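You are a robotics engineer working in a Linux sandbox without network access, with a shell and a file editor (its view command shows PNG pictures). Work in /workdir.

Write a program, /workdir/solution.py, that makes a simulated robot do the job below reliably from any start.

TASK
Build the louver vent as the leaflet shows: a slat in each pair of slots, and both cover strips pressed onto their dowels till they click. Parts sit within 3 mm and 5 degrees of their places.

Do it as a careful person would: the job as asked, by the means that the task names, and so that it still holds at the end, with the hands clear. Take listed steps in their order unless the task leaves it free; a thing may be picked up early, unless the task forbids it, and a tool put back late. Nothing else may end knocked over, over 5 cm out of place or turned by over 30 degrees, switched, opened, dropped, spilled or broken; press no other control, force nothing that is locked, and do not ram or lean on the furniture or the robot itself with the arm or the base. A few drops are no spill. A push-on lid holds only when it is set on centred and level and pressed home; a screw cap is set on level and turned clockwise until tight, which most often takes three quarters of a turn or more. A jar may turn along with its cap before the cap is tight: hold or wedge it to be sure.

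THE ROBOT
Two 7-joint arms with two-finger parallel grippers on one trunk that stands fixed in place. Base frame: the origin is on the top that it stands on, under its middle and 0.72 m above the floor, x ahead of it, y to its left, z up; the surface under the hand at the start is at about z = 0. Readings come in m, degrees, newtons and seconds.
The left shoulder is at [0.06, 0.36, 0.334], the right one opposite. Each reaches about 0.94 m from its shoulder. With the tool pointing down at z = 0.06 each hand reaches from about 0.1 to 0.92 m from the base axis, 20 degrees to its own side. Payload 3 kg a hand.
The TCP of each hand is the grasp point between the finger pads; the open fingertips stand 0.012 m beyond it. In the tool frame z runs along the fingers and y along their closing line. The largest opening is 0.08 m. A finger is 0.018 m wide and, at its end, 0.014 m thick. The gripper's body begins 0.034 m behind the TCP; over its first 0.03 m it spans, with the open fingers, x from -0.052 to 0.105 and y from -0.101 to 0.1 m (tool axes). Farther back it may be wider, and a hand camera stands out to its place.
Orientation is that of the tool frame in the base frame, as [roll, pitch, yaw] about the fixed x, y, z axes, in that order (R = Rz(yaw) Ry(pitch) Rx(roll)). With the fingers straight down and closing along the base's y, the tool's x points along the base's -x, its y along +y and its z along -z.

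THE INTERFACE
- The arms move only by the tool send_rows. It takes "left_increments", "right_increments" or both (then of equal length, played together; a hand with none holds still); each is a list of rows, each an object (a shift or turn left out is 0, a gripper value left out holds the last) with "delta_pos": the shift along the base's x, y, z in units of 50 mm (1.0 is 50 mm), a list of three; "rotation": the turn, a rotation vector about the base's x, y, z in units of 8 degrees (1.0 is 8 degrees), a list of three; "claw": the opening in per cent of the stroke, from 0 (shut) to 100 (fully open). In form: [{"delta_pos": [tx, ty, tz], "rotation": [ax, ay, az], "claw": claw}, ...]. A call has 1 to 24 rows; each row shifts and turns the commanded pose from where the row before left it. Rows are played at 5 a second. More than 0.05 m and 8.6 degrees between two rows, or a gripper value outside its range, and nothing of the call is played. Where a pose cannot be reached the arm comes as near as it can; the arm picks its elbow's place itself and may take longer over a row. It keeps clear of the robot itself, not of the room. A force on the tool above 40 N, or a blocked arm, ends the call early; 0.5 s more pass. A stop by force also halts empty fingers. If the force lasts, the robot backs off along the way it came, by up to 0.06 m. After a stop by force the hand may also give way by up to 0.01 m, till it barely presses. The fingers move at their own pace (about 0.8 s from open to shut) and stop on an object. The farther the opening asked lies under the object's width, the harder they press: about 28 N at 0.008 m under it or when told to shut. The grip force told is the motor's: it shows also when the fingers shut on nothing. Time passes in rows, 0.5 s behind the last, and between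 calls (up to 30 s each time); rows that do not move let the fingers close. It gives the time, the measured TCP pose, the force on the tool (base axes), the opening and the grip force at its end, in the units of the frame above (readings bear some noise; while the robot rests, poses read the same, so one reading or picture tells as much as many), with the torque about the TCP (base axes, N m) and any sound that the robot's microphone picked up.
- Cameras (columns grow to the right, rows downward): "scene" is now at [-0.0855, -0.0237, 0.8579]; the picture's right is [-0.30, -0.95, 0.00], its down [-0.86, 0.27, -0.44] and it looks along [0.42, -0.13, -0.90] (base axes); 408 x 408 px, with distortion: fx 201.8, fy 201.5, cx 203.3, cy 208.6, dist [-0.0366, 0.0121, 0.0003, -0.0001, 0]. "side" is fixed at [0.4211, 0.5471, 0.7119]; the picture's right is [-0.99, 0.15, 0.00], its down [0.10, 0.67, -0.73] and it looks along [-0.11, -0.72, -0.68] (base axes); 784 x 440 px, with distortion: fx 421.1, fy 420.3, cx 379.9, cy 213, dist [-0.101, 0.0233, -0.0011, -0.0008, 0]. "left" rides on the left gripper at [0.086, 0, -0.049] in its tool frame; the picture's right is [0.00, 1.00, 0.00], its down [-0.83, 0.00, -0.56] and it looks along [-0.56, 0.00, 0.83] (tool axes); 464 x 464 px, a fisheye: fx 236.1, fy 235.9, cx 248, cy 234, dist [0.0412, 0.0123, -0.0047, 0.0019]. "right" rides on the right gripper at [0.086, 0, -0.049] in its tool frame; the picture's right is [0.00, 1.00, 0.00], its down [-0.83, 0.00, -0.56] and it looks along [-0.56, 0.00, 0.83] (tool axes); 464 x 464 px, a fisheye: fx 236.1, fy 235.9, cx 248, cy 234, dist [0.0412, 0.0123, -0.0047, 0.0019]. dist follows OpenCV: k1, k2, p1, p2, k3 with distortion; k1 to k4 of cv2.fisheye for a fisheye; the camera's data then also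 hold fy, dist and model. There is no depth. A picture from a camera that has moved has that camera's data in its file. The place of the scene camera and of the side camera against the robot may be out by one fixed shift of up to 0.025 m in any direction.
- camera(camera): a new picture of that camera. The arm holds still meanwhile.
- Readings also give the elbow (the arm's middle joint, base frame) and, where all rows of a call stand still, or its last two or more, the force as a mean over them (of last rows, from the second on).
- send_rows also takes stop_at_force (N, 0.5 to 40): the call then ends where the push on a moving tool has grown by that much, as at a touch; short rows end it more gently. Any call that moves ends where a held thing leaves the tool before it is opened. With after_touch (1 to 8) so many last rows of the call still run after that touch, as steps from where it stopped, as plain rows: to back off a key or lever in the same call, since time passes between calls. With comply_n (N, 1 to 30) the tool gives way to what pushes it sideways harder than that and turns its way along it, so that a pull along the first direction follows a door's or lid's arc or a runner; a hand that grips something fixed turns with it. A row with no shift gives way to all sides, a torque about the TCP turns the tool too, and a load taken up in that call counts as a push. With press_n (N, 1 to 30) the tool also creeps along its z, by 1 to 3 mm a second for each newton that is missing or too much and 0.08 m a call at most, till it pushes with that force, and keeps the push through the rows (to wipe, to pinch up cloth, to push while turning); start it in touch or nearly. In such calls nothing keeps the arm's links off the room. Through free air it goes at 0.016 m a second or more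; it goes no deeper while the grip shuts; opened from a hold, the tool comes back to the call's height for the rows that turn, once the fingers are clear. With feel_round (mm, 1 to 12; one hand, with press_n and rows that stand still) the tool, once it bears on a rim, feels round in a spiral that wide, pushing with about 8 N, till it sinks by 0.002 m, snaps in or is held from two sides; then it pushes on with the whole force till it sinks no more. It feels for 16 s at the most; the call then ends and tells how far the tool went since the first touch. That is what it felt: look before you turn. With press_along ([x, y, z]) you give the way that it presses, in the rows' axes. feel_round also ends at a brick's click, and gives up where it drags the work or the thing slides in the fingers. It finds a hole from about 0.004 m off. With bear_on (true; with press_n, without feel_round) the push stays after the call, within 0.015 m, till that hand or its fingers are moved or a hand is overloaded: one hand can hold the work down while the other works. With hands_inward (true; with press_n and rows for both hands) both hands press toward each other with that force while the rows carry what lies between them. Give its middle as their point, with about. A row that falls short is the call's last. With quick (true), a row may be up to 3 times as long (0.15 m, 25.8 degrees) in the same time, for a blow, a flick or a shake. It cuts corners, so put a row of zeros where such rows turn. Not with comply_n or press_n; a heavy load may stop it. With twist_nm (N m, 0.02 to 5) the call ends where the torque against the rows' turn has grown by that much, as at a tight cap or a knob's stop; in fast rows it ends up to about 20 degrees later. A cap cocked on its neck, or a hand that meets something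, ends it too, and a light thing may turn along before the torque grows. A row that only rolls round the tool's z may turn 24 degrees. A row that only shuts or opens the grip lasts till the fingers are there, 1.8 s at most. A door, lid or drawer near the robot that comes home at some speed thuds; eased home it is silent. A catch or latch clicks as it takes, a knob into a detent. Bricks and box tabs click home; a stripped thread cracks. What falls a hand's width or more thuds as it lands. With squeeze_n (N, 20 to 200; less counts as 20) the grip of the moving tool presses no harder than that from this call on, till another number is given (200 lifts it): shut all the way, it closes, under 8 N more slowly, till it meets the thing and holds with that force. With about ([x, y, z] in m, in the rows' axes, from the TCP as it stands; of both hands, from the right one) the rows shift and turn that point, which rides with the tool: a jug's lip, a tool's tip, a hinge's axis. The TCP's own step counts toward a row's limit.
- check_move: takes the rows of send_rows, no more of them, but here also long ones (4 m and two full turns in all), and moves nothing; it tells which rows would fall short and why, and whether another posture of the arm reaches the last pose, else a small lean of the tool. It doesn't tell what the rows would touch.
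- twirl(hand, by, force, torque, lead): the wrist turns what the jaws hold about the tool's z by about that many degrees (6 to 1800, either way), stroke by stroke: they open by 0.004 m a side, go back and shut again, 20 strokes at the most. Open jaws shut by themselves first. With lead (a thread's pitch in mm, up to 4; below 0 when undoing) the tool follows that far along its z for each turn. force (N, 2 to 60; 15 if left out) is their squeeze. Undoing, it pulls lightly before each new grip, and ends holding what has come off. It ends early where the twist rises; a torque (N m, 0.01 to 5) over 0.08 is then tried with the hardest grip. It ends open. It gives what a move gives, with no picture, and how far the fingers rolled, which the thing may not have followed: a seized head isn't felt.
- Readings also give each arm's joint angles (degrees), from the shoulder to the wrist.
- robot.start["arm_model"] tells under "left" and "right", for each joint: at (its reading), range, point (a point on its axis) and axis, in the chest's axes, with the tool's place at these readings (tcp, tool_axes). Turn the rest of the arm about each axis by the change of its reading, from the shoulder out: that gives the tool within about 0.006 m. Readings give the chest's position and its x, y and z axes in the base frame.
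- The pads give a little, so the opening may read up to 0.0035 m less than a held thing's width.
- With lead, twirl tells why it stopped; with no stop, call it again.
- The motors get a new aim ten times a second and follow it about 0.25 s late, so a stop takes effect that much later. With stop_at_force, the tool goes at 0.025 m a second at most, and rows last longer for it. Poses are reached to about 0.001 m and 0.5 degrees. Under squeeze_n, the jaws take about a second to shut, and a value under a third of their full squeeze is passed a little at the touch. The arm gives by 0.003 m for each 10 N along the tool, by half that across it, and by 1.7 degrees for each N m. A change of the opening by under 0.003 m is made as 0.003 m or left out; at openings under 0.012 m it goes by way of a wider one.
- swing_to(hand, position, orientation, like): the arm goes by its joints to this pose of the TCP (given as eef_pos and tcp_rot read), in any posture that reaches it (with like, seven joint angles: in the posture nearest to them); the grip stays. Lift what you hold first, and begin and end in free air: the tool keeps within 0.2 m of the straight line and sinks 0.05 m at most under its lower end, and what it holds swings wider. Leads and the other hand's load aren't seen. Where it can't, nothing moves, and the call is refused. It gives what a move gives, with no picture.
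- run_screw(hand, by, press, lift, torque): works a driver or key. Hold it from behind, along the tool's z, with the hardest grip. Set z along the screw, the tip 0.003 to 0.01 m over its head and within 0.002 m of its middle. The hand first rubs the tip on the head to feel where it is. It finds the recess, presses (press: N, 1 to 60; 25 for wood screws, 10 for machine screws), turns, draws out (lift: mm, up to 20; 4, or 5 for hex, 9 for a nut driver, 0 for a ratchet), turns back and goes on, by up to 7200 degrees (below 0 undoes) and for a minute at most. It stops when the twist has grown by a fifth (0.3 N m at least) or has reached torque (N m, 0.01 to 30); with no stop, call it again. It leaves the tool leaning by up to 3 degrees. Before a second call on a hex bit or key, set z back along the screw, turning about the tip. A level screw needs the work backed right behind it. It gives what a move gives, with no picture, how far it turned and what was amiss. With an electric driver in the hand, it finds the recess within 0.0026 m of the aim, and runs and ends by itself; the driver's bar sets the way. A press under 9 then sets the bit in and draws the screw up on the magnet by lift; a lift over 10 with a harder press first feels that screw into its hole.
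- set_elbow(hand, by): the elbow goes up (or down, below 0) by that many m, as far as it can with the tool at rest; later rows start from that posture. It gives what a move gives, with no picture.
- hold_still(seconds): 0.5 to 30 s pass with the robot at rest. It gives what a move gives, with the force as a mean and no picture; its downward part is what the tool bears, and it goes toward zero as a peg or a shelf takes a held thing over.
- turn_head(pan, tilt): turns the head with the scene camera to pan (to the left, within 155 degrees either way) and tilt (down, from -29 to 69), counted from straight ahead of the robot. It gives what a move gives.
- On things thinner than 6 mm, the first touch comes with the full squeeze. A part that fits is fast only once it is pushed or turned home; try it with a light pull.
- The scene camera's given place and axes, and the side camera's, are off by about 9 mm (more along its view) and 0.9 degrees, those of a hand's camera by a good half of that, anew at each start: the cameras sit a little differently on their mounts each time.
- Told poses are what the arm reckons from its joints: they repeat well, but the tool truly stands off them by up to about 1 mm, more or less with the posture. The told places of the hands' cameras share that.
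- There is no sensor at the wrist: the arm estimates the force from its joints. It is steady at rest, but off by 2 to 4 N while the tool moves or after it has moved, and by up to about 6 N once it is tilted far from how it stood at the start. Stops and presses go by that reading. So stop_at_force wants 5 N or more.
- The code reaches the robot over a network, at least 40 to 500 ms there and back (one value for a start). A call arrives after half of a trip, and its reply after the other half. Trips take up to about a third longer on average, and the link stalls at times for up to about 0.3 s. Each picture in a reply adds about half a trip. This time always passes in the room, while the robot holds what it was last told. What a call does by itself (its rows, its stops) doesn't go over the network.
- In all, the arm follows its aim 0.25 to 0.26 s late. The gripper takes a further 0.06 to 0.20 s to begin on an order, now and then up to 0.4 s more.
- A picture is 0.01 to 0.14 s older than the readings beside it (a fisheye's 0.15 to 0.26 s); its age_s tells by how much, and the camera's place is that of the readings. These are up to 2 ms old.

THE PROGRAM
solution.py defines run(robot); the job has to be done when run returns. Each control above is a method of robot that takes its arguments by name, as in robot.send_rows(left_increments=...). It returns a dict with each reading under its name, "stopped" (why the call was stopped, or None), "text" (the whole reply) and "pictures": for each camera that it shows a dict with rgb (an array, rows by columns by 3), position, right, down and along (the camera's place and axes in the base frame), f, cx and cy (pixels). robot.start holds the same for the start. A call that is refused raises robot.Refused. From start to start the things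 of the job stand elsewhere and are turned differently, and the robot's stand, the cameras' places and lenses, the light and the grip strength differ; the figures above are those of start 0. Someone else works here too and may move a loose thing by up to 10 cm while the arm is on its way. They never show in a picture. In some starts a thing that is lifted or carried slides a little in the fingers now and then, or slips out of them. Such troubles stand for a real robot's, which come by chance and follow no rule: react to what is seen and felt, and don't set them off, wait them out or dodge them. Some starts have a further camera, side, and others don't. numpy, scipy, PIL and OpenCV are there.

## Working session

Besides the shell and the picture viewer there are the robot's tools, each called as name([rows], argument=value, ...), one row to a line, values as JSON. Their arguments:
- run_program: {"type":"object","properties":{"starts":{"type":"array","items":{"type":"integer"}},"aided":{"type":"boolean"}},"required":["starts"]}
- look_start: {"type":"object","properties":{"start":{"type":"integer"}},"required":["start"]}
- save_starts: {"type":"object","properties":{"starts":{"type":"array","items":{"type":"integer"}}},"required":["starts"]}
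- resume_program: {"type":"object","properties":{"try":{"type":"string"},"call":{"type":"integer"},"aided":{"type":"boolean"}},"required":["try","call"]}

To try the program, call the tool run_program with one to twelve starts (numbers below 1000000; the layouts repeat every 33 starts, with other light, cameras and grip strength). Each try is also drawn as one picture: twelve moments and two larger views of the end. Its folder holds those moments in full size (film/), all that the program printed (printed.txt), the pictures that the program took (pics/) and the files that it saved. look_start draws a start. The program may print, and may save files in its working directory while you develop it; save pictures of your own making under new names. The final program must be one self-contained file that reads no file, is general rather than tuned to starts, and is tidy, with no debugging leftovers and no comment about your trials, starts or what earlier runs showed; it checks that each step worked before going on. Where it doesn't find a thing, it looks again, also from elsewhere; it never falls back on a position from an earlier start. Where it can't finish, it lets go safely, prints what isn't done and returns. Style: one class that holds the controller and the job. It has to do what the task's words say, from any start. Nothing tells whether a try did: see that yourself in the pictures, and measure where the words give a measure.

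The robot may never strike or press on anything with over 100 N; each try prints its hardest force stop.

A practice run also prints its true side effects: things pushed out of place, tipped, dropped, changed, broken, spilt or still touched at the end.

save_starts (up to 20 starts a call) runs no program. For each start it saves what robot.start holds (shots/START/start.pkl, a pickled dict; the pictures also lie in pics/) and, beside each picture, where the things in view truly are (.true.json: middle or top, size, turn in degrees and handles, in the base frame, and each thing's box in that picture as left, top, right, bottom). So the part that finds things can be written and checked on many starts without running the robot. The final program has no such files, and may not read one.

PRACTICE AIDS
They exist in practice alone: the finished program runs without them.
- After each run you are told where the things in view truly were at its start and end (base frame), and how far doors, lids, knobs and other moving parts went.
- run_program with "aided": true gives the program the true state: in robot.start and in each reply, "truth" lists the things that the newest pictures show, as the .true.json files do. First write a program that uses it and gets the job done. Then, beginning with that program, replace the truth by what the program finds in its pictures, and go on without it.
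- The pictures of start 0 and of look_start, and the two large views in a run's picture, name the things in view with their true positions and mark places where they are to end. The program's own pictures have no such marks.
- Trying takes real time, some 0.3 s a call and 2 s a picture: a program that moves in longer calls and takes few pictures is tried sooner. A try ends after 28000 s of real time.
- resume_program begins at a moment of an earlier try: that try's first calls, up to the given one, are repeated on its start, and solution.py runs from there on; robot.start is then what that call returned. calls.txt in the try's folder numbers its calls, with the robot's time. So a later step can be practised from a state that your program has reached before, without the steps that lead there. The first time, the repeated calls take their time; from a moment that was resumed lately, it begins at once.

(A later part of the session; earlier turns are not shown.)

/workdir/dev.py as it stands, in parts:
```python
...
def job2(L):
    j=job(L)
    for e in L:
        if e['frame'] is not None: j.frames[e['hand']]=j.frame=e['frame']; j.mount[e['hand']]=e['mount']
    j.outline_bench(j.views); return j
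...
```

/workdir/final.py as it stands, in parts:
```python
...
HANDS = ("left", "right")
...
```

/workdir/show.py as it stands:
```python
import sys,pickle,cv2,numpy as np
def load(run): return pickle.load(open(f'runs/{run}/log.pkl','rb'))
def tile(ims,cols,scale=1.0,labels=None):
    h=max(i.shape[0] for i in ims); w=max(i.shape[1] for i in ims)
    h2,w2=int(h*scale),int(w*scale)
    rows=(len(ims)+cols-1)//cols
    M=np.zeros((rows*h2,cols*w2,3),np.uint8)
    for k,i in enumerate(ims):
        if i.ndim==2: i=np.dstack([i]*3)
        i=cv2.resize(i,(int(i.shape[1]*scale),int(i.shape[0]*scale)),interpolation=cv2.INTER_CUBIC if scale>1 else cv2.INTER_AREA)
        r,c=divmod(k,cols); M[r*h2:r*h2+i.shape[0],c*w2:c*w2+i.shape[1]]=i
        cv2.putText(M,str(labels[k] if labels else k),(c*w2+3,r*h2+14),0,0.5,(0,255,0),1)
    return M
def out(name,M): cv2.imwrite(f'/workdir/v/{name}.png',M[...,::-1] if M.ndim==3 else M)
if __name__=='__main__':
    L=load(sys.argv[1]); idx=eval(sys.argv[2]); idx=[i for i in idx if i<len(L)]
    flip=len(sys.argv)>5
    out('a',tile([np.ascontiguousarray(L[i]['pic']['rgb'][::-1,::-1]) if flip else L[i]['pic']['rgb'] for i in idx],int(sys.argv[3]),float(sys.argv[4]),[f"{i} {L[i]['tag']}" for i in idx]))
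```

```bash
cd /workdir; sed -n 381,730p src/50_job.py; cat src/90_dev.py
```

```text
        spot = shift(*pose[:3, 3]) @ turn("z", heading(pose[:, 0])) @ DOWN
        points = self.obstacles(spot, self.solids())
        points = points[points[:, 2] > 0.003]

        def crowding(way):
            local = [np.abs(carry(inv(shift(*share * way) @ spot), points)[:, :2]) for share in (0.3, 0.6, 1)]
            return sum((near < (size[0] / 2 + 0.003, size[1] / 2 + 0.02)).all(axis=1).sum() for near in local)

        way = min((carry(turn("z", angle), 0.045 * spot[:3, 1]) for angle in range(0, 360, 30)), key=crowding)
        plan = self.choose([spot], SPOT, lambda *_: [(0, shift(*way) @ spot @ turn("z", flip)) for flip in (0, 180)])
        if plan is None:
            return pose
        self.grip(plan.hand, 0)
        if self.travel(plan.hand, raised(plan.grasp, 0.02)):
            self.move(plan.hand, raised(plan.grasp, -0.01), step=0.003, stop_at_force=6)
            self.bear(plan.hand, self.rows(spot, [shift(*way) @ spot], 0.004, 1), 6)
            self.lift_off(plan.hand)
        return shift(*way) @ pose

    def fetch_stray(self, size, stray, plan):
        """Picks a stray part up by a plan, or drags it if there is none or that has failed twice; tells whether it is held."""
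        feasible = plan and self.attempts(size, stray) % 3 < 2
        self.tried.append(stray)
        if feasible and self.fetch(plan):
            return True
        self.lost = stray if feasible else self.drag(size, stray)
        return False

    def by_faces(self, flat):
        """A plan to take a steep slat by its faces, which may right it somewhat, or None."""
        slat = self.as_upright(flat)
        tilt = math.degrees(math.atan2(slat[2, 1], -slat[2, 2]))
        for most in () if abs(tilt) > 52 else (5,) if self.dips(FLAT, flat) else (0, 15, 28, 45):
            righted = slat @ shift(z=0.008) @ turn("x", np.clip(tilt, -most, most)) @ shift(z=-0.008)
            if plan := self.choose([righted], SLAT, self.slat_places):
                return plan
        return None

    @staticmethod
    def can_offer(grip):
        """Whether a flat slat is held squarely and near the camera's end, which leaves room for the other hand."""
        return grip[0, 3] < -0.04 and grip[1, 1] > 0.99 and grip[0, 0] > 0.99

    def flat_places(self, grip, _):
        """A flat slat can be laid on the frame for a better grip, which is spared if the other hand can take it."""
        return [(2.5 * (not self.can_offer(grip)), shelf) for shelf in self.shelves(FLAT, grip)]

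    def hand_over(self, plan):
        """Passes a slat that is held by its edges to the other hand, which takes it by its faces; gives the new plan."""
        giver, taker, side = plan.hand, self.other(plan.hand), np.sign(self.arm[plan.hand].shoulder[1])
        x, y, _ = self.frame[:3, 3] - 0.03 * self.away()
        meeting = shift(x, np.clip(y, -0.07, 0.07), 0.17) @ turn("z", -15 * side) @ turn("x", -45 * side) @ DOWN
        if not self.can_offer(plan.grip) or not self.bring(plan, meeting) or not self.present(plan, lambda _: meeting):
            return None
        slat, grip = self.as_upright(self.tool(giver) @ plan.grip), GRIPS[SLAT][3][1]
        down, grasp = slat[:3, 2], slat @ inv(grip)
        self.grip(taker, OPENING[SLAT])
        if self.swing(taker, shift(*-0.11 * down) @ grasp):
            if self.move(taker, shift(*-0.03 * down) @ grasp) and self.move(taker, grasp, step=0.005, stop_at_force=8):
                self.grip(taker, 0)
            if self.holds(taker, SLAT):
                self.grip(giver, 0.056)
                self.move(giver, self.aim[giver] @ shift(z=-0.03), self.aim[giver] @ shift(z=-0.11))
                _, place = min(self.slat_places(grip), key=lambda item: item[0] + self.strain(taker, item[1] @ inv(grip)))
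                self.travel(taker, at_height(place @ inv(grip), 0.15))
                return SimpleNamespace(hand=taker, size=SLAT, grip=grip, place=place, groove=None)
            self.grip(taker, OPENING[SLAT])
            self.move(taker, shift(*-0.11 * down) @ grasp)
        self.travel(giver, at_height(plan.place @ inv(plan.grip), 0.15))
        return None

    def recover_slat(self):
        """Picks up the slat that got away, or brings it nearer to that; gives the plan for it, or None."""
        flat, self.lost = self.find_stray(FLAT, self.lost), None
        berth = None if flat is None else self.berth_of(flat)
        if berth is not None and berth < len(self.empty):
            self.empty.pop(berth)
        elif flat is None or berth is not None:
            self.slats = []
        else:
            plan = self.by_faces(flat) or self.choose([flat], FLAT, self.flat_places)
            hemmed_in = plan is None and any(apart(flat, slat)[0] < 0.09 for slat in self.slats)
            if hemmed_in and all(apart(flat, other)[0] > 0.02 for other in self.put_off):
                self.put_off.append(flat)
            elif self.fetch_stray(FLAT, flat, plan):
                if passed := plan if plan.size == SLAT else self.hand_over(plan):
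                    return passed
                self.lay_down(plan)
        return None

    # ---------------------------------------------------------------- the slats

    @staticmethod
    def home(frame, slot):
        return frame @ shift(HOME_X - slot * SLOT_PITCH, 0, HOME_Z) @ turn("y", 45) @ turn("z", 90) @ DOWN @ shift(z=-SLAT[2] / 2)

    def slats_in(self):
        return [self.home(self.frame, slot) for slot in range(SLOTS) if slot not in self.empty]

    def mouth(self, frame, tilt, side):
        """A slat that leans by tilt, with its lower edge just inside the mouths of the next pair of slots."""
        edge = frame @ shift(FIRST_MOUTH - self.empty[0] * SLOT_PITCH - 0.0039, 0, FRAME_TOP - 0.0047)
        return edge @ turn("y", tilt) @ turn("z", 90 * side) @ DOWN @ shift(z=-SLAT[2])

    def lean(self, grip, side, taken=None):
        """The most that a slat can lean at its slots before the hand's body nears the frame or a standing slat."""
        tops = [carry(slat, np.linspace((-0.08, 0, 0), (0.08, 0, 0), 9)) for slat in self.slats if slat is not taken]
        for tilt in range(32, 14, -1):
            tool = self.mouth(self.frame, tilt, side) @ inv(grip)
            x, y, z = carry(inv(tool), np.reshape(tops, (-1, 3))).T
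            struck = ((np.abs(x - 0.025) < 0.085) & (np.abs(y) < 0.106) & (z < -0.028)).any()
            if carry(tool, BODY_POINTS)[:, 2].min() > FRAME_TOP + 0.003 and not struck:
                break
        return tilt

    def slat_places(self, grip, slat=None):
        tilts = {side: self.lean(grip, side, slat) for side in (-1, 1)}
        return [(max(30 - tilt, 0) / 8, self.mouth(self.frame, tilt, side)) for side, tilt in tilts.items()]

    def locate_slat(self, view, expected):
        """The standing slat at an expected place, measured, or None."""
        angles = heading(expected[:, 0]) + np.arange(-9, 10, 1.5)
        for _, place in self.search([view], expected[:3, 3], 0.02, 0.001, angles, self.slat_score, 0.6, (0.13, 0.025)):
            poses, doubt = [place @ turn("x", 180) @ shift(x) for x in (0, -0.007, 0.007)], (0.002, 0.001, 0.0002, 0.05, 0.05, 1)
            fit = max((self.fit([view], self.outline(view, pose, SLAT), WOOD, pose, doubt) for pose in poses), key=lambda f: f.met)
            if fit.met > 0.35:
                return shift(*fit.pose[:2, 3], SLAT_TOP) @ turn("z", heading(fit.pose[:, 0])) @ turn("x", 180)
        return None

    def fetch_slat(self):
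        """Takes a slat from a stand; gives the plan for it, or None. Failing, it lists them anew or looks round, by turns."""
        plan = self.search_again(lambda: self.slats, self.list_slats) and self.choose(self.slats, SLAT, self.slat_places)
        if not plan:
            self.lost = self.put_off.pop() if self.put_off else self.suspect_place(FLAT)
            return None
        self.slats = [slat for slat in self.slats if slat is not plan.part]
        if self.fetch(plan, self.locate_slat):
            plan.groove = plan.grasp @ plan.grip
            error = shift(*between(plan.part, plan.groove)[0])
            for poses in (self.slats, self.grooves):
                poses[:] = [error @ pose if apart(pose, plan.part)[0] < 0.18 else pose for pose in poses]
            return plan
        self.tried.append(self.as_flat(plan.part))
        if len(self.tried) % 2:
            self.slats = []
        else:
            self.lost = self.tried[-1]
        return None

    def slat_stage(self, hand, side, grip):
        """Where a slat is looked at: above its slots, with its near end in front of the plain top of the rail."""
        eye = carry(inv(grip), self.mount[hand][:3, 3])
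        behind = max(eye[0] + (SLAT[0] / 2 - eye[0]) * (SLAT[2] + 0.02 - eye[2]) / (z - eye[2]) for z in (0, SLAT[2]))
        mouth = self.mouth(self.frame, self.lean(grip, side), side)
        return shift(*-0.012 * self.frame[:3, 0]) @ mouth @ shift(np.clip(behind, 0.075, 0.096) - behind, 0, -0.027)

    def insert_slat(self, plan):
        """Sets the held slat's edge into the mouths and lets it slide home; tells whether it was let go there."""
        hand, side = plan.hand, np.sign(plan.place[:3, 0] @ -self.frame[:3, 1])
        stage = functools.partial(self.slat_stage, hand, side)
        goal = stage(plan.grip)
        origin, end = (carry(inv(self.frame), pose[:3, 3])[0] for pose in (self.aim[hand], goal))
        entry = shift(*(math.copysign(0.21, origin) - end) * self.frame[:3, 0]) @ goal
        path = [entry, goal] if abs(origin) > 0.21 and self.strain(hand, entry @ inv(plan.grip)) < math.inf else [goal]
        planned, view = plan.grip, self.bring(plan, *path) and self.present(plan, stage)
        if not view or abs(self.end_shift(planned, plan.grip)[2]) > 0.005 or (frame := self.measure_frame(view)) is None:
            return False
        mouth = self.mouth(frame, self.lean(plan.grip, side), side)
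        self.settle(hand, mouth @ shift(z=-0.012) @ inv(plan.grip))
        inward, above = mouth[:3, 2], self.aim[hand]
        entered = self.holds(hand, SLAT) and self.move(hand, shift(*0.014 * inward) @ above, step=0.004) and self.entered(plan)
        if entered:
            self.grip(hand, 0.012)
            self.send(hand, [{}])
        self.move(hand, shift(*-0.01 * inward) @ above, step=0.01)
        return entered

    @staticmethod
    def end_shift(before, after):
        """How far a held slat's near end has moved from one grip to another, along the slat's axes."""
        end = np.array([SLAT[0] / 2, 0, 0])
        return carry(inv(before) @ after, end) - end

    def entered(self, plan):
        """Whether both ends went in: a slat with one end on a rail stops the hand or turns in the fingers.

        At the first slots a dowel of the same colour stands behind the slat's end, which blurs the measure.
        """
        view = self.look(plan.hand)
        fit, play = self.measure_held(view, SLAT, plan.grip), 0.0026 if self.empty[0] else 0.0055
        turned = fit.met > 0.35 and np.linalg.norm(self.end_shift(plan.grip, inv(view.tool) @ fit.pose)) > play
        return not turned and apart(self.tool(plan.hand), self.aim[plan.hand])[0] < 0.0033

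    def slat_height(self, view, slot):
        """How far up its slots a slat stands, or None if they hold none."""
        if (frame := self.measure_frame(view)) is None:
            return None
        home, lifts = self.home(frame, slot), np.arange(-0.001, 0.009, 0.00025)
        face = self.project(view, carry(home, np.linspace((-0.055, 0.003, 0.016), (0.055, 0.003, 0.016), 20)))[None]
        if np.mean(self.sample(view.red, face) > 0.5) > 0.2:
            return None
        poses = np.array([home @ shift(z=-lift) for lift in lifts])
        edges = np.array(self.edge((-0.06, -0.003, CHAMFER), (0.06, -0.003, CHAMFER), 30, (0, 1, 0)))
        halves = self.contrast(view, poses, edges, 1.2).reshape(len(lifts), 2, -1).mean(axis=2)
        return lifts[halves.argmax(axis=0)].max() if halves.max(axis=0).min() > 0.25 else None

    def slat_is_home(self, hand):
        """Looks down on the newest slat, and pushes it along its slots if it has stopped short."""
        slot, tilted = self.empty[0], self.aim[hand]
        over = shift(*-0.04 * self.frame[:3, 0]) @ at_height(tilted, SWING)
        for _ in range(3):
            self.move(hand, raised(self.aim[hand], 0.02), over)
            height = self.slat_height(self.look(hand), slot)
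            if height is None or height < 0.0015:
                break
            top = self.home(self.frames[hand], slot)
            push = rigid([tilted[:3, 0] * (1, 1, 0), tilted[:3, 1] * (1, 1, 0), (0, 0, -1)], (*top[:2, 3], FRAME_TOP + FINGERTIP))
            self.grip(hand, 0)
            if self.strain(hand, push) < math.inf and self.move(hand, raised(push, 0.04), shift(*-0.014 * top[:3, 2]) @ push):
                self.move(hand, push, step=0.003, stop_at_force=10)
        if height is None:
            self.lost = self.as_flat(self.home(self.frame, slot))
        return height is not None

    def build_slats(self):
        for _ in range(SLOTS + 30):
            self.know_frame()
            plan = self.fetch_slat() if self.lost is None else self.recover_slat()
            if plan and not self.insert_slat(plan):
                self.lay_down(plan)
            elif plan and self.slat_is_home(plan.hand):
                self.empty.pop(0)
            if not self.empty:
                return
        raise GiveUp("a slat would not go in")

    # ---------------------------------------------------------------- the cover strips

    @staticmethod
    def seat(frame, rail, flip):
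        return frame @ shift(0, rail * DOWEL_Y, FRAME_TOP + STRIP[2]) @ turn("z", flip) @ DOWN

    def locate_strip(self, view, expected):
        """The strip on the bench at an expected place, measured; if it is not there, the list of strips is dropped."""
        angles = heading(expected[:, 0]) + np.arange(-6, 7)
        for _, place in self.search([view], expected[:3, 3], 0.025, 0.002, angles, self.strip_score, 0.3, (0.3, 0.024)):
            fit = self.fit([view], self.strip_edges(), LIGHT, place @ turn("x", 180), (0.004, 0.002, 0.0005, 0.1, 0.1, 1))
            if fit.met > 0.45:
                return shift(*fit.pose[:2, 3], STRIP[2]) @ turn("z", heading(fit.pose[:, 0])) @ turn("x", 180)
        self.strips = []
        return None

    def strip_places(self, rail, *_):
        return [(0, self.seat(self.frame, rail, flip)) for flip in (0, 180)]

    def fetch_strip(self, rail):
        """Takes a strip from the bench; gives the plan for it, or None."""
        if not self.search_again(lambda: self.strips, self.list_strips):
            self.lost = self.suspect_place(STRIP)
        elif (plan := self.choose(self.strips, STRIP, functools.partial(self.strip_places, rail))) is None:
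            self.lost = self.drag(STRIP, self.strips.pop(0))
        elif self.fetch(plan, self.locate_strip):
            self.strips = [strip for strip in self.strips if strip is not plan.part]
            return plan
        return None

    def recover_strip(self, rail):
        """Picks up the strip that got away, or brings it nearer to that; gives the plan for it, or None."""
        strip, self.lost = self.find_stray(STRIP, self.lost), None
        if strip is None:
            self.strips = []
            return None
        plan = self.choose([strip], STRIP, functools.partial(self.strip_places, rail))
        return plan if self.fetch_stray(STRIP, strip, plan) else None

    def set_strip(self, plan, rail):
        """Lowers the held strip over both dowels, feeling for them if need be, and lets it go; gives its seat, or None."""
        hand, flip = plan.hand, 180 * (plan.place[:3, 0] @ self.frame[:3, 0] > 0)
        stage, self.heard = shift(*-0.052 * rail * self.frame[:3, 1]) @ raised(plan.place, 0.022), ""
        for _ in range(3):
            view = self.bring(plan, stage) and self.present(plan, lambda _: stage)
            if not view or (frame := self.measure_frame(view)) is None:
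                break
            seat = self.seat(frame, rail, flip)
            tool = seat @ inv(plan.grip)
            self.move(hand, raised(tool, 0.022), step=0.015)
            self.settle(hand, raised(tool, 0.015), 0.0003)
            if self.holds(hand, STRIP):
                self.move(hand, raised(self.aim[hand], -0.0155), step=0.003, stop_at_force=10)
            for _ in range(2):
                if self.holds(hand, STRIP) and self.tool(hand)[2, 3] > tool[2, 3] + 0.003:
                    self.bear(hand, [{}] * 5, 8, feel_round=3)
            if not self.holds(hand, STRIP):
                break
            if self.tool(hand)[2, 3] < tool[2, 3] + 0.003:
                self.grip(hand, OPENING[STRIP])
                self.lift_off(hand)
                return seat
            self.lift_off(hand)
        return None

    def press_strip(self, hand, seat):
        """Presses a strip down with shut fingertips until it clicks."""
        self.grip(hand, 0)
        for along in (0, 0.1, -0.1, 0):
            touch = seat @ shift(along, 0, -FINGERTIP)
            self.move(hand, raised(touch, 0.015), raised(touch, 0.005), step=0.02)
            self.move(hand, raised(touch, -0.008), step=0.002, stop_at_force=8)
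            for force in (16, 24, 30):
                self.bear(hand, [{}] * 9, force, comply_n=4)
            self.lift_off(hand)
            if "snap" in self.heard or "click" in self.heard:
                return True
        self.lost = seat
        return False

    def build_strips(self):
        far = round(self.away() @ self.frame[:3, 1])
        for rail in (far, -far):
            for _ in range(12):
                self.know_frame()
                plan = self.fetch_strip(rail) if self.lost is None else self.recover_strip(rail)
                seat = plan and self.set_strip(plan, rail)
                if plan and seat is None:
                    self.lay_down(plan)
                elif plan and self.press_strip(plan.hand, seat):
                    self.covers.append(seat)
                    break
            else:
                raise GiveUp("a cover strip would not go on")

    # ---------------------------------------------------------------- the job

    def run(self):
        try:
            views = self.survey()
            self.know_frame(views)
            self.outline_bench(views)
            self.list_slats(views)
            self.list_strips(views)
            self.build_slats()
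            self.build_strips()
        except GiveUp as reason:
            print(f"Not finished, {reason}: {len(self.empty)} slats and {2 - len(self.covers)} cover strips are not in place.")
        for hand in HANDS:
            self.park(hand)


def run(robot):
    LouverJob(robot).run()


# ======================= DEV ONLY =======================
def run(robot):
    import pickle, traceback, sys, random
    log, events, trail, flags = [], [], [], []
    rnd = random.Random(str(robot.start['left_eef_pos']) + str(robot.start['chest position']) + str(CFG.get('seed')))
    class Dev(LouverJob):
        fuse = None; drops = 0; offset = 0
        def look(self, hand):
            self.send(hand, [{}])
            r = self.robot.camera(camera=hand)
            tag = sys._getframe(1).f_code.co_name
            tag = sys._getframe(2).f_code.co_name if tag == '<listcomp>' else tag
            log.append(dict(tag=tag, hand=hand, pic=r['pictures'][hand], tool=self.tool(hand), truth=r.get('truth'), opening=self.opening(hand),
                            state={k: v for k, v in self.state.items() if k not in ('pictures', 'truth', 'arm_model')}, mount=self.mount[hand].copy(),
                            frame=self.frames.get(hand), fits=[],
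                            world={k: list(getattr(self, k)) for k in ('empty', 'slats', 'strips', 'grooves', 'covers')}, lost=self.lost))
            events.append(f"{self.state['clock']:.1f} look#{len(log)-1} {tag} {hand}")
            return self.develop(hand, r['pictures'][hand], self.tool(hand), self.opening(hand))
        def fit(self, views, edges, channel, pose, doubt, mount_doubt=(0, 0)):
            f = super().fit(views, edges, channel, pose, doubt, mount_doubt)
            log[-1]['fits'].append((edges.astype(np.float32), pose, f.pose, f.met))
            d = inv(pose) @ f.pose
            if len(log[-1]['fits']) < 4: events.append(f"      fit n={len(edges)} met={f.met:.2f} {np.round(d[:3,3]*1e3,1)} {np.round(Rotation.from_matrix(d[:3,:3]).as_rotvec(degrees=True),1)}")
            return f
        def note(self, r):
            super().note(r)
            fr = sys._getframe(1); names = []
            while fr and len(names) < 4:
                if fr.f_code.co_name not in ('send', 'note', 'wrapped') and fr.f_code.co_name not in names: names.append(fr.f_code.co_name)
                fr = fr.f_back
            extra = [l[:200] for l in r['text'].split('\n') if l.startswith(('heard', 'stopped')) or 'felt' in l or 'first touch' in l or 'short' in l or 'out of reach' in l]
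            h = self.last
            events.append(f"{r['clock']:.1f} {'<'.join(names[:3])} {h[0]} {np.round(np.array(r[h+'_eef_pos'])*1e3,1).tolist()} {r[h+'_tcp_rot']} F={r[h+'_contact_force']} o={r[h+'_opening']} q={np.round(r[h+'_joint angles']).astype(int).tolist()} {extra or ''}")
            if 'left the tool' in str(r['stopped']): flag('SLIP')
            if 'passed its limit' in str(r['stopped']): flag('HIT ' + '<'.join(names[:3]))
            if r.get('truth'): trail.append((r['clock'], r['truth']))
        def send(self, hand, rows, **o):
            self.last = hand
            if self.state['clock'] > CFG.get('limit', 1500): CFG['limit'] = 1e9; raise GiveUp('time')
            if self.fuse is not None and any('delta_pos' in r for r in rows):
                if len(rows) > self.fuse:
                    rows = [dict(r) for r in rows[:self.fuse + 3]]; rows[self.fuse]['claw'] = (self.opening(hand) + 0.02) / 0.0008
                    self.fuse = None; self.drops += 1
                    super().send(hand, rows, **o); events.append('!! forced drop')
                    super().send(hand, [{}, {}, {'claw': 0}]); self.state['stopped'] = 'forced'
                    return
                self.fuse -= len(rows)
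            super().send(hand, rows, **o)
        def swing(self, hand, pose):
            self.last = hand; refusal.clear(); ok = super().swing(hand, pose)
            if not ok: flag(f"swing failed {hand} {np.round(pose[:3,3],3)}"); events.append(f'!! {refusal}')
            return ok
        def insert_slat(self, plan):
            fresh = plan.groove is not None
            if fresh and rnd.random() < CFG.get('slat', 0): self.fuse = rnd.randrange(0, CFG.get('span', 22))
            self.offset = rnd.choice((-0.004, 0.004)) if rnd.random() < CFG.get('miss', 0) else 0
            try: return super().insert_slat(plan)
            finally: self.fuse = None
        def entered(self, plan):
            events.append(f"      entered: short {np.round(between(self.tool(plan.hand), self.aim[plan.hand])[0] * 1e3, 1)}")
            return super().entered(plan)
        def end_shift(self, a, b):
            d = super().end_shift(a, b); events.append(f'      end_shift {np.round(d * 1e3, 1)}'); return d
        def measure_frame(self, view):
            f = super().measure_frame(view); off, self.offset = self.offset, 0
            if f is None: flag('frame lost'); return None
            if np.ndim(off) == 0: off = shift(y=off)
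            if np.abs(off - np.eye(4)).max() > 0: events.append(f'!! forced miss {off[:2, 3] * 1e3} {heading(off[:, 0]):.2f}')
            return f @ off
        def set_strip(self, plan, rail):
            if rnd.random() < CFG.get('strip', 0): self.fuse = rnd.randrange(0, 20)
            if CFG.get('smiss'): a = rnd.uniform(0, 6.28); self.offset = shift(0.002 * math.cos(a), 0.002 * math.sin(a)) @ turn('z', rnd.uniform(-.5, .5))
            try: return super().set_strip(plan, rail)
            finally: self.fuse = None
        def climb(self, views, size, pose):
            r = super().climb(views, size, pose); log[-1].setdefault('climbs', []).append((pose, *r)); return r
        def find_stray(self, size, centre):
            p = super().find_stray(size, centre); log[-1]['stray'] = (size, centre, p)
            flag(f"stray#{len(log)-1}" + (' none' if p is None else ''), p is None); return p
        def drag(self, size, pose): flag('drag'); return super().drag(size, pose)
    def flag(text, show=True):
        events.append('!! ' + text)
        if show: flags.append(f"{job.state['clock']:.0f}s {text}")
    def watch(name, bad):
        f = getattr(Dev, name)
        def wrapped(self, *a, **k):
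            r = f(self, *a, **k)
            if bad(r): flag(name + ' x')
            return r
        setattr(Dev, name, wrapped)
    for name in ('take', 'entered', 'slat_is_home', 'press_strip', 'travel', 'sweep'): watch(name, lambda r: not r)
    for name in ('locate_slat', 'locate_strip', 'hand_over'): watch(name, lambda r: r is None)
    class Spy:
        def __getattr__(self, name):
            f = getattr(robot, name)
            if name not in ('swing_to', 'send_rows'): return f
            def call(**k):
                try: return f(**k)
                except robot.Refused as e:
                    refusal.append(str(e)[:300])
                    if name == 'send_rows': flag('REFUSED ' + str(e)[:100])
                    raise
            return call
    refusal = []
    if 'parent' in CFG:
        import base64
        snap = pickle.loads(base64.b64decode(SNAP)); start = robot.start
        Dev.read_arm = lambda self, h: SimpleNamespace(**snap['arm'][h]); Dev.read_mount = lambda self, h: snap['mount'][h]
        job = Dev(Spy()); job.__dict__.update({k: v for k, v in snap.items() if k not in ('arm', 'state')})
        CFG['limit'] += start['clock']; job.last = 'left'
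        for name in ('survey', 'outline_bench', 'list_slats', 'list_strips'):
            setattr(job, name, lambda *a, name=name: delattr(job, name))
        if not job.empty: job.build_slats = lambda: None
    else: job = Dev(Spy())
    if CFG.get('skip'):
        job.empty = []; job.build_slats = lambda: None
    try: job.run()
    except Exception: traceback.print_exc(file=sys.stdout)
    if log: log[0]['start'] = robot.start; log[0]['trail'] = trail; log[0]['parent'] = CFG.get('parent')
    pickle.dump(log, open('log.pkl', 'wb')); open('events.txt', 'w').write('\n'.join(events) + '\n')
    print('empty', job.empty, 'covers', len(job.covers), 'forced', job.drops, '; '.join(flags[:8]))
```

```bash
cd /workdir; cat ed.py; cat ev.py; for r in 033_start15 033_start26 033_start27 033_start29; do echo == $r; grep -A1 '!! swing failed' runs/$r/events.txt | cut -c1-330 | head -12; done
```

```text
def sub(f,a,b):
    s=open(f).read()
    if s.count(a)!=1: print('!! SUB FAILED',f,s.count(a),a[:70]); return
    open(f,'w').write(s.replace(a,b))
def cut(f,a,b,new):
    s=open(f).read()
    if s.count(a)!=1 or b not in s[s.index(a):]: print('!! CUT FAILED',f,s.count(a),a[:70]); return
    i=s.index(a); k=s.index(b,i); open(f,'w').write(s[:i]+new+s[k:])
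H,A,V,J,D=['/workdir/src/'+n+'.py' for n in ('10_head','30_arm','40_vision','50_job','90_dev')]
import sys,re
run=sys.argv[1]; pat=sys.argv[2] if len(sys.argv)>2 else r'!!|stopped'; b=int(sys.argv[3]) if len(sys.argv)>3 else 2; a=int(sys.argv[4]) if len(sys.argv)>4 else 0
L=open(f'/workdir/runs/{run}/events.txt').read().split('\n')
if pat[0]=='@':
    t0,t1=map(float,pat[1:].split('-')); keep=set(); t=0
    for i,l in enumerate(L):
        m=re.match(r'(\d+\.\d)',l)
        if m: t=float(m.group(1))
        if t0<=t<=t1: keep.add(i)
else: keep={k for i,l in enumerate(L) if re.search(pat,l) for k in range(i-b,i+a+1)}
last=-1
for i in sorted(keep):
    if 0<=i<len(L):
        l=L[i]
        if re.match(r'[\d.]+ look<',l): continue
        l=l.replace('; the commanded pose is now the measured one','').replace('swing<swing','swing').replace(', ',',').replace('.0,',',').replace('.0]',']')
        l=re.sub(r'\s+',' ',l)
        print(('\n' if i>last+2 and last>=0 else '')+l[:230]); last=i
== 033_start15
!! swing failed right [0.264 0.331 0.125]
!! ['it found no way there; nothing moved']
--
!! swing failed right [0.264 0.331 0.125]
!! ['it found no way there; nothing moved']
--
!! swing failed right [0.265 0.329 0.125]
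!! ['it found no way there; nothing moved']
--
!! swing failed right [0.265 0.329 0.125]
!! ['it found no way there; nothing moved']
--
== 033_start26
!! swing failed left [ 0.275 -0.429  0.125]
!! ['it found no way there; nothing moved']
--
!! swing failed left [ 0.275 -0.429  0.125]
!! ['it found no way there; nothing moved']
--
!! swing failed left [ 0.269 -0.43   0.125]
!! ['it found no way there; nothing moved']
--
!! swing failed left [ 0.269 -0.43   0.125]
!! ['it found no way there; nothing moved']
--
== 033_start27
!! swing failed right [0.372 0.287 0.22 ]
!! ['it found no way there; nothing moved']
--
!! swing failed right [0.372 0.287 0.22 ]
!! ['it found no way there; nothing moved']
== 033_start29
!! swing failed left [ 0.371 -0.319  0.22 ]
!! ['it found no way there; nothing moved']
--
!! swing failed left [ 0.371 -0.319  0.22 ]
!! ['it found no way there; nothing moved']
```

```bash
cd /workdir; cat dev.py; cat q17.py; cat q8.py
```

```text
import importlib.util,sys,glob,time,os
from show import *
np.set_printoptions(suppress=True,linewidth=200,precision=2)
src=''.join(open(f'/workdir/src/{n}.py').read() for n in ('10_head','30_arm','40_vision','50_job'))
exec(compile(src,'sol','exec'))
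def job(L):
    while L[0].get('parent'): L=load(L[0]['parent'])
    j=LouverJob(SimpleNamespace(start=L[0]['start']))
    j.mount={h:j.read_mount(h) for h in HANDS}; j.arm={h:j.read_arm(h) for h in HANDS}
    j.views=[j.develop(e['hand'],e['pic'],e['tool'],e['opening']) for e in L[:2]]
    return j
def V(j,e): return j.develop(e['hand'],e['pic'],e['tool'],e['opening'])
RUNS=['010_start0']+[f'012_start{s}' for s in (28,7,16,1,3,4,5)]
def truth(e,name): return [t for t in e['truth'] if t['name']==name]
def g8(x,lo=0,hi=1): return np.clip((x-lo)/(hi-lo)*255,0,255).astype(np.uint8)
light=lambda v:v.light
brown=lambda v:v.brown
def six(T): return np.r_[T[:3,3]*1e3,Rotation.from_matrix(T[:3,:3]).as_rotvec(degrees=True)]
def calib(j,L,verbose=False,n=4):
    f=j.search(j.views,(0.35,0,0.025),0.5,0.005,range(0,180,4),j.frame_score,0.1,(0.3,0.2))[0][1]
    E=j.frame_edges(); j.frames={}
    t=[t for t in L[0]['start']['truth'] if t['name']=='louver frame'][0]; j.true=shift(*t['centre'][:2])@turn('z',t['yaw'])
    for h in HANDS:
        vs=[V(j,e) for e in L if e['tag']=='cal' and e['hand']==h][:n]
        c=at_height(j.search(vs[:1],f[:3,3],0.04,0.002,heading(f[:,0])+np.arange(-5,6),j.frame_score,0.1,(0.3,0.2))[0][1],0)
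        r=[j.fit(vs[:1],E,light,c@turn('z',a)@shift(z=z),(.004,.004,.005,.7,.7,1.0)) for a in (0,180) for z in (-.009,0,.009)]
        b=max(r,key=lambda x:x.met)
        flat=shift(*b.pose[:2,3])@turn('z',heading(b.pose[:,0]))
        m0=j.mount[h]; j.mount[h]=inv(vs[0].tool)@shift(z=-b.pose[2,3])@j.camera(vs[0])
        r2=j.fit(vs,E,light,flat,(.003,.003,.0001,.03,.03,.3),(.003,.5))
        j.mount[h]=j.mount[h]@r2.mount; m=inv(m0)@j.mount[h]
        r3=j.fit(vs,E,light,r2.pose,(.001,.001,.0001,.02,.02,.1),(.001,.2))
        j.mount[h]=j.mount[h]@r3.mount; j.frames[h]=r3.pose
        if verbose: print(' ',h[0],np.round([x.met for x in r+[r2,r3]],2),six(inv(j.true)@r3.pose),six(m@r3.mount),np.abs(six(r3.mount)).max().round(2))
def draw(j,v,items,scale=2,box=None):
    im=cv2.resize((v.rgb*(0.6+0.4*v.clear[...,None])).astype(np.uint8),None,fx=scale,fy=scale,interpolation=cv2.INTER_CUBIC)
    for (E,p),c in zip(items,[(0,255,0),(0,255,255),(255,0,255)]):
        for u,w in (j.project(v,carry(p,E[:,0]))+0.5)*scale-0.5:
            if 0<=u<im.shape[1] and 0<=w<im.shape[0]: cv2.circle(im,(int(round(u)),int(round(w))),1,c,-1)
    return im if box is None else np.ascontiguousarray(im[box[1]*scale:box[3]*scale,box[0]*scale:box[2]*scale])
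def job2(L):
    j=job(L)
    for e in L:
        if e['frame'] is not None: j.frames[e['hand']]=j.frame=e['frame']; j.mount[e['hand']]=e['mount']
    j.outline_bench(j.views); return j
def near(p,T):
    if not T: return 999
    return min(np.linalg.norm(np.array(t['centre'][:2])-p[:2,3]) for t in T)*1e3
def held_truth(e,name):
    T=[t for t in e['truth'] if t['name']==name]
    return min(T,key=lambda t:np.linalg.norm(np.array(t['centre'])-e['tool'][:3,3])) if T else None
def restore(j,e):
    for k,v in e['world'].items(): setattr(j,k,list(v))
def desc(p,size=None):
    size=size or FLAT
    c=carry(p,(0,0,size[2]/2))*1e3
    return f"[{c[0]:.1f},{c[1]:.1f},{c[2]:.1f}] yaw{(heading(p[:,0])+90)%180-90:.1f} pitch{math.degrees(math.asin(np.clip(p[2,0],-1,1))):.1f} roll{math.degrees(math.asin(np.clip(p[2,1],-1,1))):.1f}"
def tdesc(e,p,name):
    T=[t for t in e['truth'] if t['name']==name]
    t=min(T,key=lambda t:np.linalg.norm(np.array(t['centre'])-p)); return f"{np.round(np.array(t['centre'])*1e3).astype(int).tolist()} yaw{t['yaw']} tilt{t['tilt']} z{np.round(np.array(t['foot_top_z'])*1e3).astype(int).tolist()}"
from dev import *
import re
D=[]
for run in sorted(os.listdir('runs')):
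    if int(run[:3])<20 or not os.path.exists(f'runs/{run}/log.pkl'): continue
    L=load(run)
    if not L: continue
    j=job2(L); ev=open(f'runs/{run}/events.txt').read()
    for k,e in enumerate(L):
        if e['tag']=='entered' and e.get('truth') and L[k-1]['tag']=='present' and e['fits']:
            t=held_truth(e,'louver slat'); grip=inv(e['tool'])@e['fits'][0][1]
            m=re.search(r'short \[(.*?)\]\n[\d.]+ look#%d entered'%k,ev); short=np.linalg.norm([float(x) for x in m[1].split()]) if m else -1
            a,b=V(j,L[k-1]),V(j,e)
            span=t['foot_top_z'][1]-t['foot_top_z'][0]; tl=math.radians(t['tilt']); excess=(span-0.0385*math.cos(tl)-0.006*math.sin(tl))*1e3
            D.append(dict(run=run,k=k,hand=e['hand'],mount=j.mount[e['hand']],lens={x:y for x,y in a.lens.items() if x!='rgb'},a=a.light.astype(np.float16),b=b.light.astype(np.float16),grip=grip,excess=excess,top=t['foot_top_z'][1],short=short,F=e['state'][e['hand']+'_contact_force']))
pickle.dump(D,open('entered.pkl','wb')); print(len(D),sorted(round(d['excess']) for d in D)[::-1][:40])
from dev import *
ims=[]
for a in sys.argv[1:]:
    run,k=a.split(':'); k=int(k); L=load(run); j=job2(L); e=L[k]; v=V(j,e)
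    E,p0,p1,met=e['fits'][0]; b=max(e['fits'][1::2],key=lambda f:f[3])
    t=held_truth(e,'louver slat')
    home=j.home(e['frame'],e['world']['empty'][0]); mouth=carry(e['frame'],(FIRST_MOUTH-e['world']['empty'][0]*SLOT_PITCH,0,0))*1e3
    print(a,'slot',e['world']['empty'][0],f"{met:.2f} {b[3]:.2f}",'grip',six(inv(e['tool'])@p0).round(),desc(p0,SLAT),'|',tdesc(e,e['tool'][:3,3],'louver slat'),e['state'][e['hand']+'_contact_force'])
    im=draw(j,v,[(E,p0),(E,b[2])],2,(160,0,340,300)); ims.append(im)
out('a',tile(ims,4))
```

```bash
cd /workdir; cat q14.py; cat q12.py; grep -n 'fetch\|swing failed\|found no\|stopped' runs/033_start15/events.txt | awk -F: '$1>640' | cut -c1-260 | head -60
```

```text
from dev import *
L=load('033_start15'); j=job2(L); e=L[-1]; restore(j,e); print(e['tag'],[desc(s,STRIP) for s in j.strips])
s=min(j.strips,key=lambda p:p[0,3]); j.strips=[s]
pts=j.obstacles(s,j.solids())
for (rank,grip),flip in itertools.product(GRIPS[STRIP],(0,180)):
    g=s@turn('z',flip)@inv(grip)
    st=[j.strain(h,g,at_height(g,SWING)) for h in HANDS]
    pl=[[round(min(j.strain(h,p@inv(grip)),9),1) for _,p in j.strip_places(-1)] for h in HANDS]
    if min(st)<9: print(round(rank,1),flip,np.round(g[:3,3]*1e3),'pitch',round(math.degrees(math.asin(g[2,0]))),'gap',round(j.clearance(g,STRIP,pts)*1e3),np.round(st,2),np.array(pl).tolist())
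print(j.arm['left'].limits, j.arm['left'].points, j.arm['right'].shoulder)
from dev import *
L=load('032_start12'); j=job2(L)
lay=pickle.load(open('lay.pkl','rb'))
extra={2:'032_start2',12:'032_start12'}
for s in range(int(sys.argv[1]),33,2):
    T=lay[s]
    fr=[t for t in T if t['name']=='louver frame']
    j.frame=shift(*fr[0]['centre'][:2])@turn('z',fr[0]['yaw']) if fr else job2(load(extra[s])).frame; j.frames={h:j.frame for h in HANDS}
    t=[t for t in T if t['name']=='leaflet'][0]; P=shift(*t['centre'][:2])@turn('z',t['yaw']+90)
    if P[:3,0]@j.away()<0: P=P@turn('z',180)
    j.leaflet=P@shift(-0.0965); j.empty=list(range(9)); j.parked=set()
    j.slats=[shift(*t['centre'][:2],SLAT_TOP)@turn('z',t['yaw']+90)@DOWN for t in T if t['name']=='louver slat']
    o=[]
    for t in T:
        if t['name']=='slat stand':
            c=np.array(t['centre']); ahead=shift(*c[:2])@turn('z',heading(j.away())); beyond=max((c-j.frame[:3,3])@j.away(),0)
            p=ahead@shift(0.06-beyond,0,0.22)@DOWN@turn('y',20)
            o.append(f"{min(j.strain(h,p,j.gate(h,p)) for h in HANDS):.1f}{'' if j.on_bench(shift(*c)) else 'X'}")
    off=sum(not j.on_bench(p) for p in j.slats); c=[]; t0=time.time()
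    while j.slats:
        plan=j.choose(j.slats,SLAT,j.slat_places)
        if not plan: c.append('NONE'); break
        gap=j.clearance(plan.grasp,SLAT,j.obstacles(plan.part,j.sheets()))
        c.append(f"{plan.hand[0]}{plan.cost:.1f}"+(f"!{gap*1e3:.0f}" if gap<0.02 else '')); j.slats=[p for p in j.slats if p is not plan.part]; j.empty.pop(0); j.parked={j.other(plan.hand)}
    print(s,o,off,' '.join(c),f"{time.time()-t0:.0f}s")
643:629.1 move<take<fetch r [286.1, 361.9, 47.4] [179.9, -0.1, -34.6] F=[0.3, 0.4, -0.2] o=0.0258 q=[71, 60, 3, 68, -3, 53, -71] 
644:630.3 grip<take<fetch r [286.1, 362.0, 47.6] [-180.0, -0.1, -34.1] F=[0.5, 1.0, -0.2] o=0.0053 q=[71, 60, 3, 68, -3, 53, -72] 
645:631.9 move<take<fetch r [286.0, 362.1, 67.5] [179.9, -0.1, -34.1] F=[0.8, 0.9, -1.9] o=0.0053 q=[70, 57, 3, 69, -3, 54, -72] 
680:659.8 grip<fetch<fetch_slat r [391.6, 43.5, 124.9] [148.9, 3.9, 177.4] F=[-1.4, 1.7, -1.4] o=0.0263 q=[47, 15, 8, 137, 90, 12, -31] 
681:!! swing failed right [0.265 0.329 0.125]
682:!! ['it found no way there; nothing moved']
683:661.9 swing<travel<fetch r [327.9, 186.4, 124.6] [166.1, 13.8, -107.3] F=[0.2, -0.2, 0.1] o=0.0263 q=[61, 25, 2, 120, 34, 28, -42] 
684:!! swing failed right [0.265 0.329 0.125]
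685:!! ['it found no way there; nothing moved']
703:680.7 grip<fetch<fetch_slat r [340.7, -360.3, 499.7] [180.0, -20.1, 179.8] F=[1.7, -0.5, -0.2] o=0.026 q=[0, -35, 0, 125, 0, 110, 0] 
705:!! swing failed right [0.264 0.331 0.125]
706:!! ['it found no way there; nothing moved']
707:684.9 swing<travel<fetch r [302.4, -14.8, 312.5] [-178.5, -10.1, 163.3] F=[0.7, -0.1, 1.7] o=0.026 q=[50, -18, 2, 140, 10, 63, 63] 
708:!! swing failed right [0.264 0.331 0.125]
709:!! ['it found no way there; nothing moved']
738:719.3 grip<fetch<fetch_slat r [340.5, -360.2, 500.1] [-179.9, -20.0, 179.8] F=[1.7, 0.1, -0.3] o=0.026 q=[0, -35, 0, 125, 0, 110, 0] 
740:724.9 swing<travel<fetch r [308.2, 393.2, 124.3] [-179.9, 0.1, 147.0] F=[2.6, -0.3, -1.6] o=0.026 q=[72, 63, 0, 49, 0, 68, 105] 
741:726.0 move<travel<fetch r [308.7, 393.1, 87.6] [180.0, 0.0, 147.0] F=[0.8, 0.3, -1.6] o=0.026 q=[72, 67, 0, 49, 0, 65, 105] 
742:726.8 look<fetch<fetch_slat r [308.6, 393.0, 87.6] [180.0, 0.0, 147.0] F=[1.0, 0.5, -2.0] o=0.026 q=[72, 66, 0, 49, 0, 65, 105] 
743:726.8 look#96 fetch right
747:727.9 move<take<fetch r [308.4, 395.4, 88.0] [180.0, 0.0, 146.0] F=[0.7, 0.3, -2.1] o=0.026 q=[72, 68, 0, 47, 0, 66, 106] 
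748:729.2 move<take<fetch r [307.9, 395.8, 68.5] [180.0, 0.0, 146.0] F=[0.8, 0.8, 1.0] o=0.026 q=[72, 70, 0, 46, 0, 65, 106] 
750:732.0 move<take<fetch r [308.2, 395.8, 47.4] [180.0, 0.1, 146.0] F=[0.6, -0.9, -0.1] o=0.026 q=[72, 73, 0, 43, 0, 64, 106] 
751:733.4 grip<take<fetch r [308.2, 395.8, 47.3] [180.0, 0.1, 146.0] F=[0.6, -1.0, 0.0] o=0.0053 q=[72, 73, 0, 43, 0, 64, 106] 
752:735.0 move<take<fetch r [308.0, 396.0, 67.6] [180.0, 0.1, 146.0] F=[0.8, -0.4, -1.9] o=0.0053 q=[72, 70, 0, 45, 0, 65, 106] 
781:756.1 grip<fetch<fetch_slat r [394.3, 78.0, 124.8] [151.0, 0.1, -179.8] F=[0.6, 0.9, -1.9] o=0.0263 q=[-2, 28, 51, 140, 4, 1, 37] 
782:!! swing failed right [0.264 0.334 0.125]
783:!! ['it found no way there; nothing moved']
784:758.8 swing<travel<fetch r [329.5, 205.8, 124.9] [165.4, 10.9, -106.5] F=[1.7, 0.9, -0.6] o=0.0263 q=[62, 28, 0, 115, 30, 33, -37] 
785:!! swing failed right [0.264 0.334 0.125]
786:!! ['it found no way there; nothing moved']
804:777.9 grip<fetch<fetch_slat r [340.5, -360.3, 499.9] [-179.8, -20.1, 180.0] F=[1.6, -0.3, 0.2] o=0.0258 q=[0, -35, 0, 125, 0, 110, 0] 
806:!! swing failed right [0.264 0.331 0.125]
807:!! ['it found no way there; nothing moved']
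808:782.1 swing<travel<fetch r [302.3, -15.1, 312.5] [-178.3, -9.8, 163.1] F=[2.6, 0.5, 0.0] o=0.0258 q=[50, -18, 2, 140, 10, 63, 63] 
809:!! swing failed right [0.264 0.331 0.125]
810:!! ['it found no way there; nothing moved']
839:816.7 grip<fetch<fetch_slat r [340.6, -360.2, 500.1] [-179.8, -19.9, 179.7] F=[2.3, -0.4, 1.0] o=0.0258 q=[0, -35, 0, 125, 0, 110, 0] 
841:821.8 swing<travel<fetch r [272.1, 324.7, 124.7] [-179.9, -6.0, 147.0] F=[0.8, 0.6, -0.7] o=0.0258 q=[71, 43, 1, 87, 7, 49, 100] 
842:823.0 move<travel<fetch r [272.8, 325.1, 87.7] [-179.9, -6.0, 147.0] F=[1.3, 2.0, 0.1] o=0.0258 q=[71, 46, 1, 86, 7, 46, 100] 
843:823.8 look<fetch<fetch_slat r [272.8, 324.8, 87.2] [-179.9, -6.0, 147.0] F=[1.0, 1.8, -0.4] o=0.0258 q=[71, 46, 1, 86, 7, 46, 100] 
844:823.8 look#111 fetch right
848:824.9 move<take<fetch r [272.7, 324.0, 87.6] [-180.0, -6.0, 146.5] F=[1.7, 1.4, -1.0] o=0.0258 q=[71, 46, 1, 87, 7, 46, 100] 
849:826.3 move<take<fetch r [272.8, 323.3, 68.9] [-179.9, -6.0, 146.5] F=[0.9, 0.2, -1.9] o=0.0258 q=[71, 48, 1, 86, 7, 44, 100] 
854:832.6 move<take<fetch r [271.5, 324.0, 47.5] [-180.0, -6.1, 146.5] F=[1.5, 0.3, 0.1] o=0.0258 q=[71, 51, 1, 86, 7, 42, 100] 
855:833.8 grip<take<fetch r [271.5, 324.0, 47.5] [-180.0, -6.1, 146.5] F=[1.7, 0.6, 0.2] o=0.0053 q=[71, 51, 1, 86, 7, 42, 100] 
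856:835.4 move<take<fetch r [271.2, 323.6, 67.4] [-180.0, -6.1, 146.5] F=[2.5, 0.9, -1.8] o=0.0053 q=[71, 48, 1, 86, 7, 44, 100] 
883:854.1 grip<fetch<fetch_slat l [340.1, 360.5, 499.9] [179.9, -20.0, 180.0] F=[1.3, 1.2, 1.1] o=0.0255 q=[0, -35, 0, 125, 0, 110, 0] 
886:861.0 swing<travel<fetch l [344.8, 414.5, 124.4] [179.8, -17.9, 146.9] F=[2.1, 0.9, -0.7] o=0.0255 q=[-5, -11, -2, 166, -19, 40, -24] 
887:862.2 move<travel<fetch l [344.5, 413.6, 86.9] [179.8, -18.0, 146.9] F=[2.3, -1.8, -1.1] o=0.0255 q=[-6, -2, -2, 166, -23, 32, -20] 
888:863.0 look<fetch<fetch_slat l [344.3, 414.1, 87.1] [179.8, -17.9, 147.0] F=[3.2, -1.7, -1.0] o=0.0255 q=[-6, -3, -2, 166, -23, 32, -20] 
889:863.0 look#115 fetch left
893:864.0 move<take<fetch l [347.0, 417.3, 86.9] [179.9, -17.9, 147.0] F=[1.7, -0.3, -0.2] o=0.0255 q=[-6, -2, -2, 165, -23, 32, -21] 
894:865.5 move<take<fetch l [346.9, 417.2, 68.2] [179.8, -17.9, 147.0] F=[2.7, 1.1, 1.9] o=0.0255 q=[-7, 2, -3, 165, -26, 29, -18] 
899:871.8 move<take<fetch l [346.3, 418.1, 47.8] [179.8, -17.9, 146.4] F=[2.7, 0.3, 1.4] o=0.0255 q=[-7, 7, -4, 164, -30, 25, -15] 
900:872.8 grip<take<fetch l [346.3, 418.2, 47.8] [-179.8, -17.6, 146.3] F=[2.3, 0.4, 1.2] o=0.0053 q=[-7, 7, -4, 164, -29, 25, -16] 
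901:874.4 move<take<fetch l [346.3, 417.2, 67.4] [-179.7, -17.6, 146.3] F=[1.3, -1.2, -0.1] o=0.0053 q=[-7, 2, -2, 165, -25, 28, -19] 
930:895.4 grip<fetch<fetch_strip r [340.1, -359.9, 500.0] [-180.0, -19.8, -179.9] F=[1.0, 0.2, 0.5] o=0.0344 q=[-1, -35, 0, 125, 0, 110, 0] 
933:901.4 swing<travel<fetch r [250.3, -2.2, 124.6] [-180.0, -10.1, -89.9] F=[1.5, 0.4, -0.6] o=0.0344 q=[58, 3, 5, 149, -8, 37, -20] 
934:902.5 move<travel<fetch r [219.7, -1.9, 74.8] [179.9, -10.1, -90.0] F=[1.7, 0.0, -0.3] o=0.0344 q=[65, 10, 1, 151, -9, 28, -16] 
```

```bash
cd /workdir; ls runs/033_start15 runs/033_start15/film | head -40; python3 - <<'E'
from dev import *
L=load('033_start15')
for t in L[0]['start']['truth']:
    if t['name']!='louver slat': print(t['name'],t['centre'],t.get('yaw'),t.get('size'))
j=job2(L)
print({h:j.arm[h].shoulder for h in HANDS})
E
```

```text
runs/033_start15:
calls.txt
events.txt
film
film.png
log.pkl
pics
printed.txt
solution.py

runs/033_start15/film:
00_0s.png
01_35s.png
02_70s.png
03_114s.png
04_169s.png
05_234s.png
06_329s.png
07_455s.png
08_598s.png
09_740s.png
10_865s.png
11_981s.png
cover strip [0.126, 0.116, 0.006] 106.0 [0.32, 0.026, 0.012]
cover strip [0.221, 0.047, 0.006] -89.0 [0.32, 0.026, 0.012]
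leaflet [0.635, 0.065, 0.133] -90.0 [0.42, 0.193, 0.265]
slat stand [0.451, -0.341, 0.012] 23.0 [0.1, 0.2, 0.024]
folding rule [0.68, -0.45, 0.017] -80.0 [0.235, 0.017, 0.034]
louver frame [0.395, 0.02, 0.023] -90.0 [0.354, 0.21, 0.047]
{'left': array([0.06, 0.36, 0.33]), 'right': array([ 0.06, -0.36,  0.33])}
```

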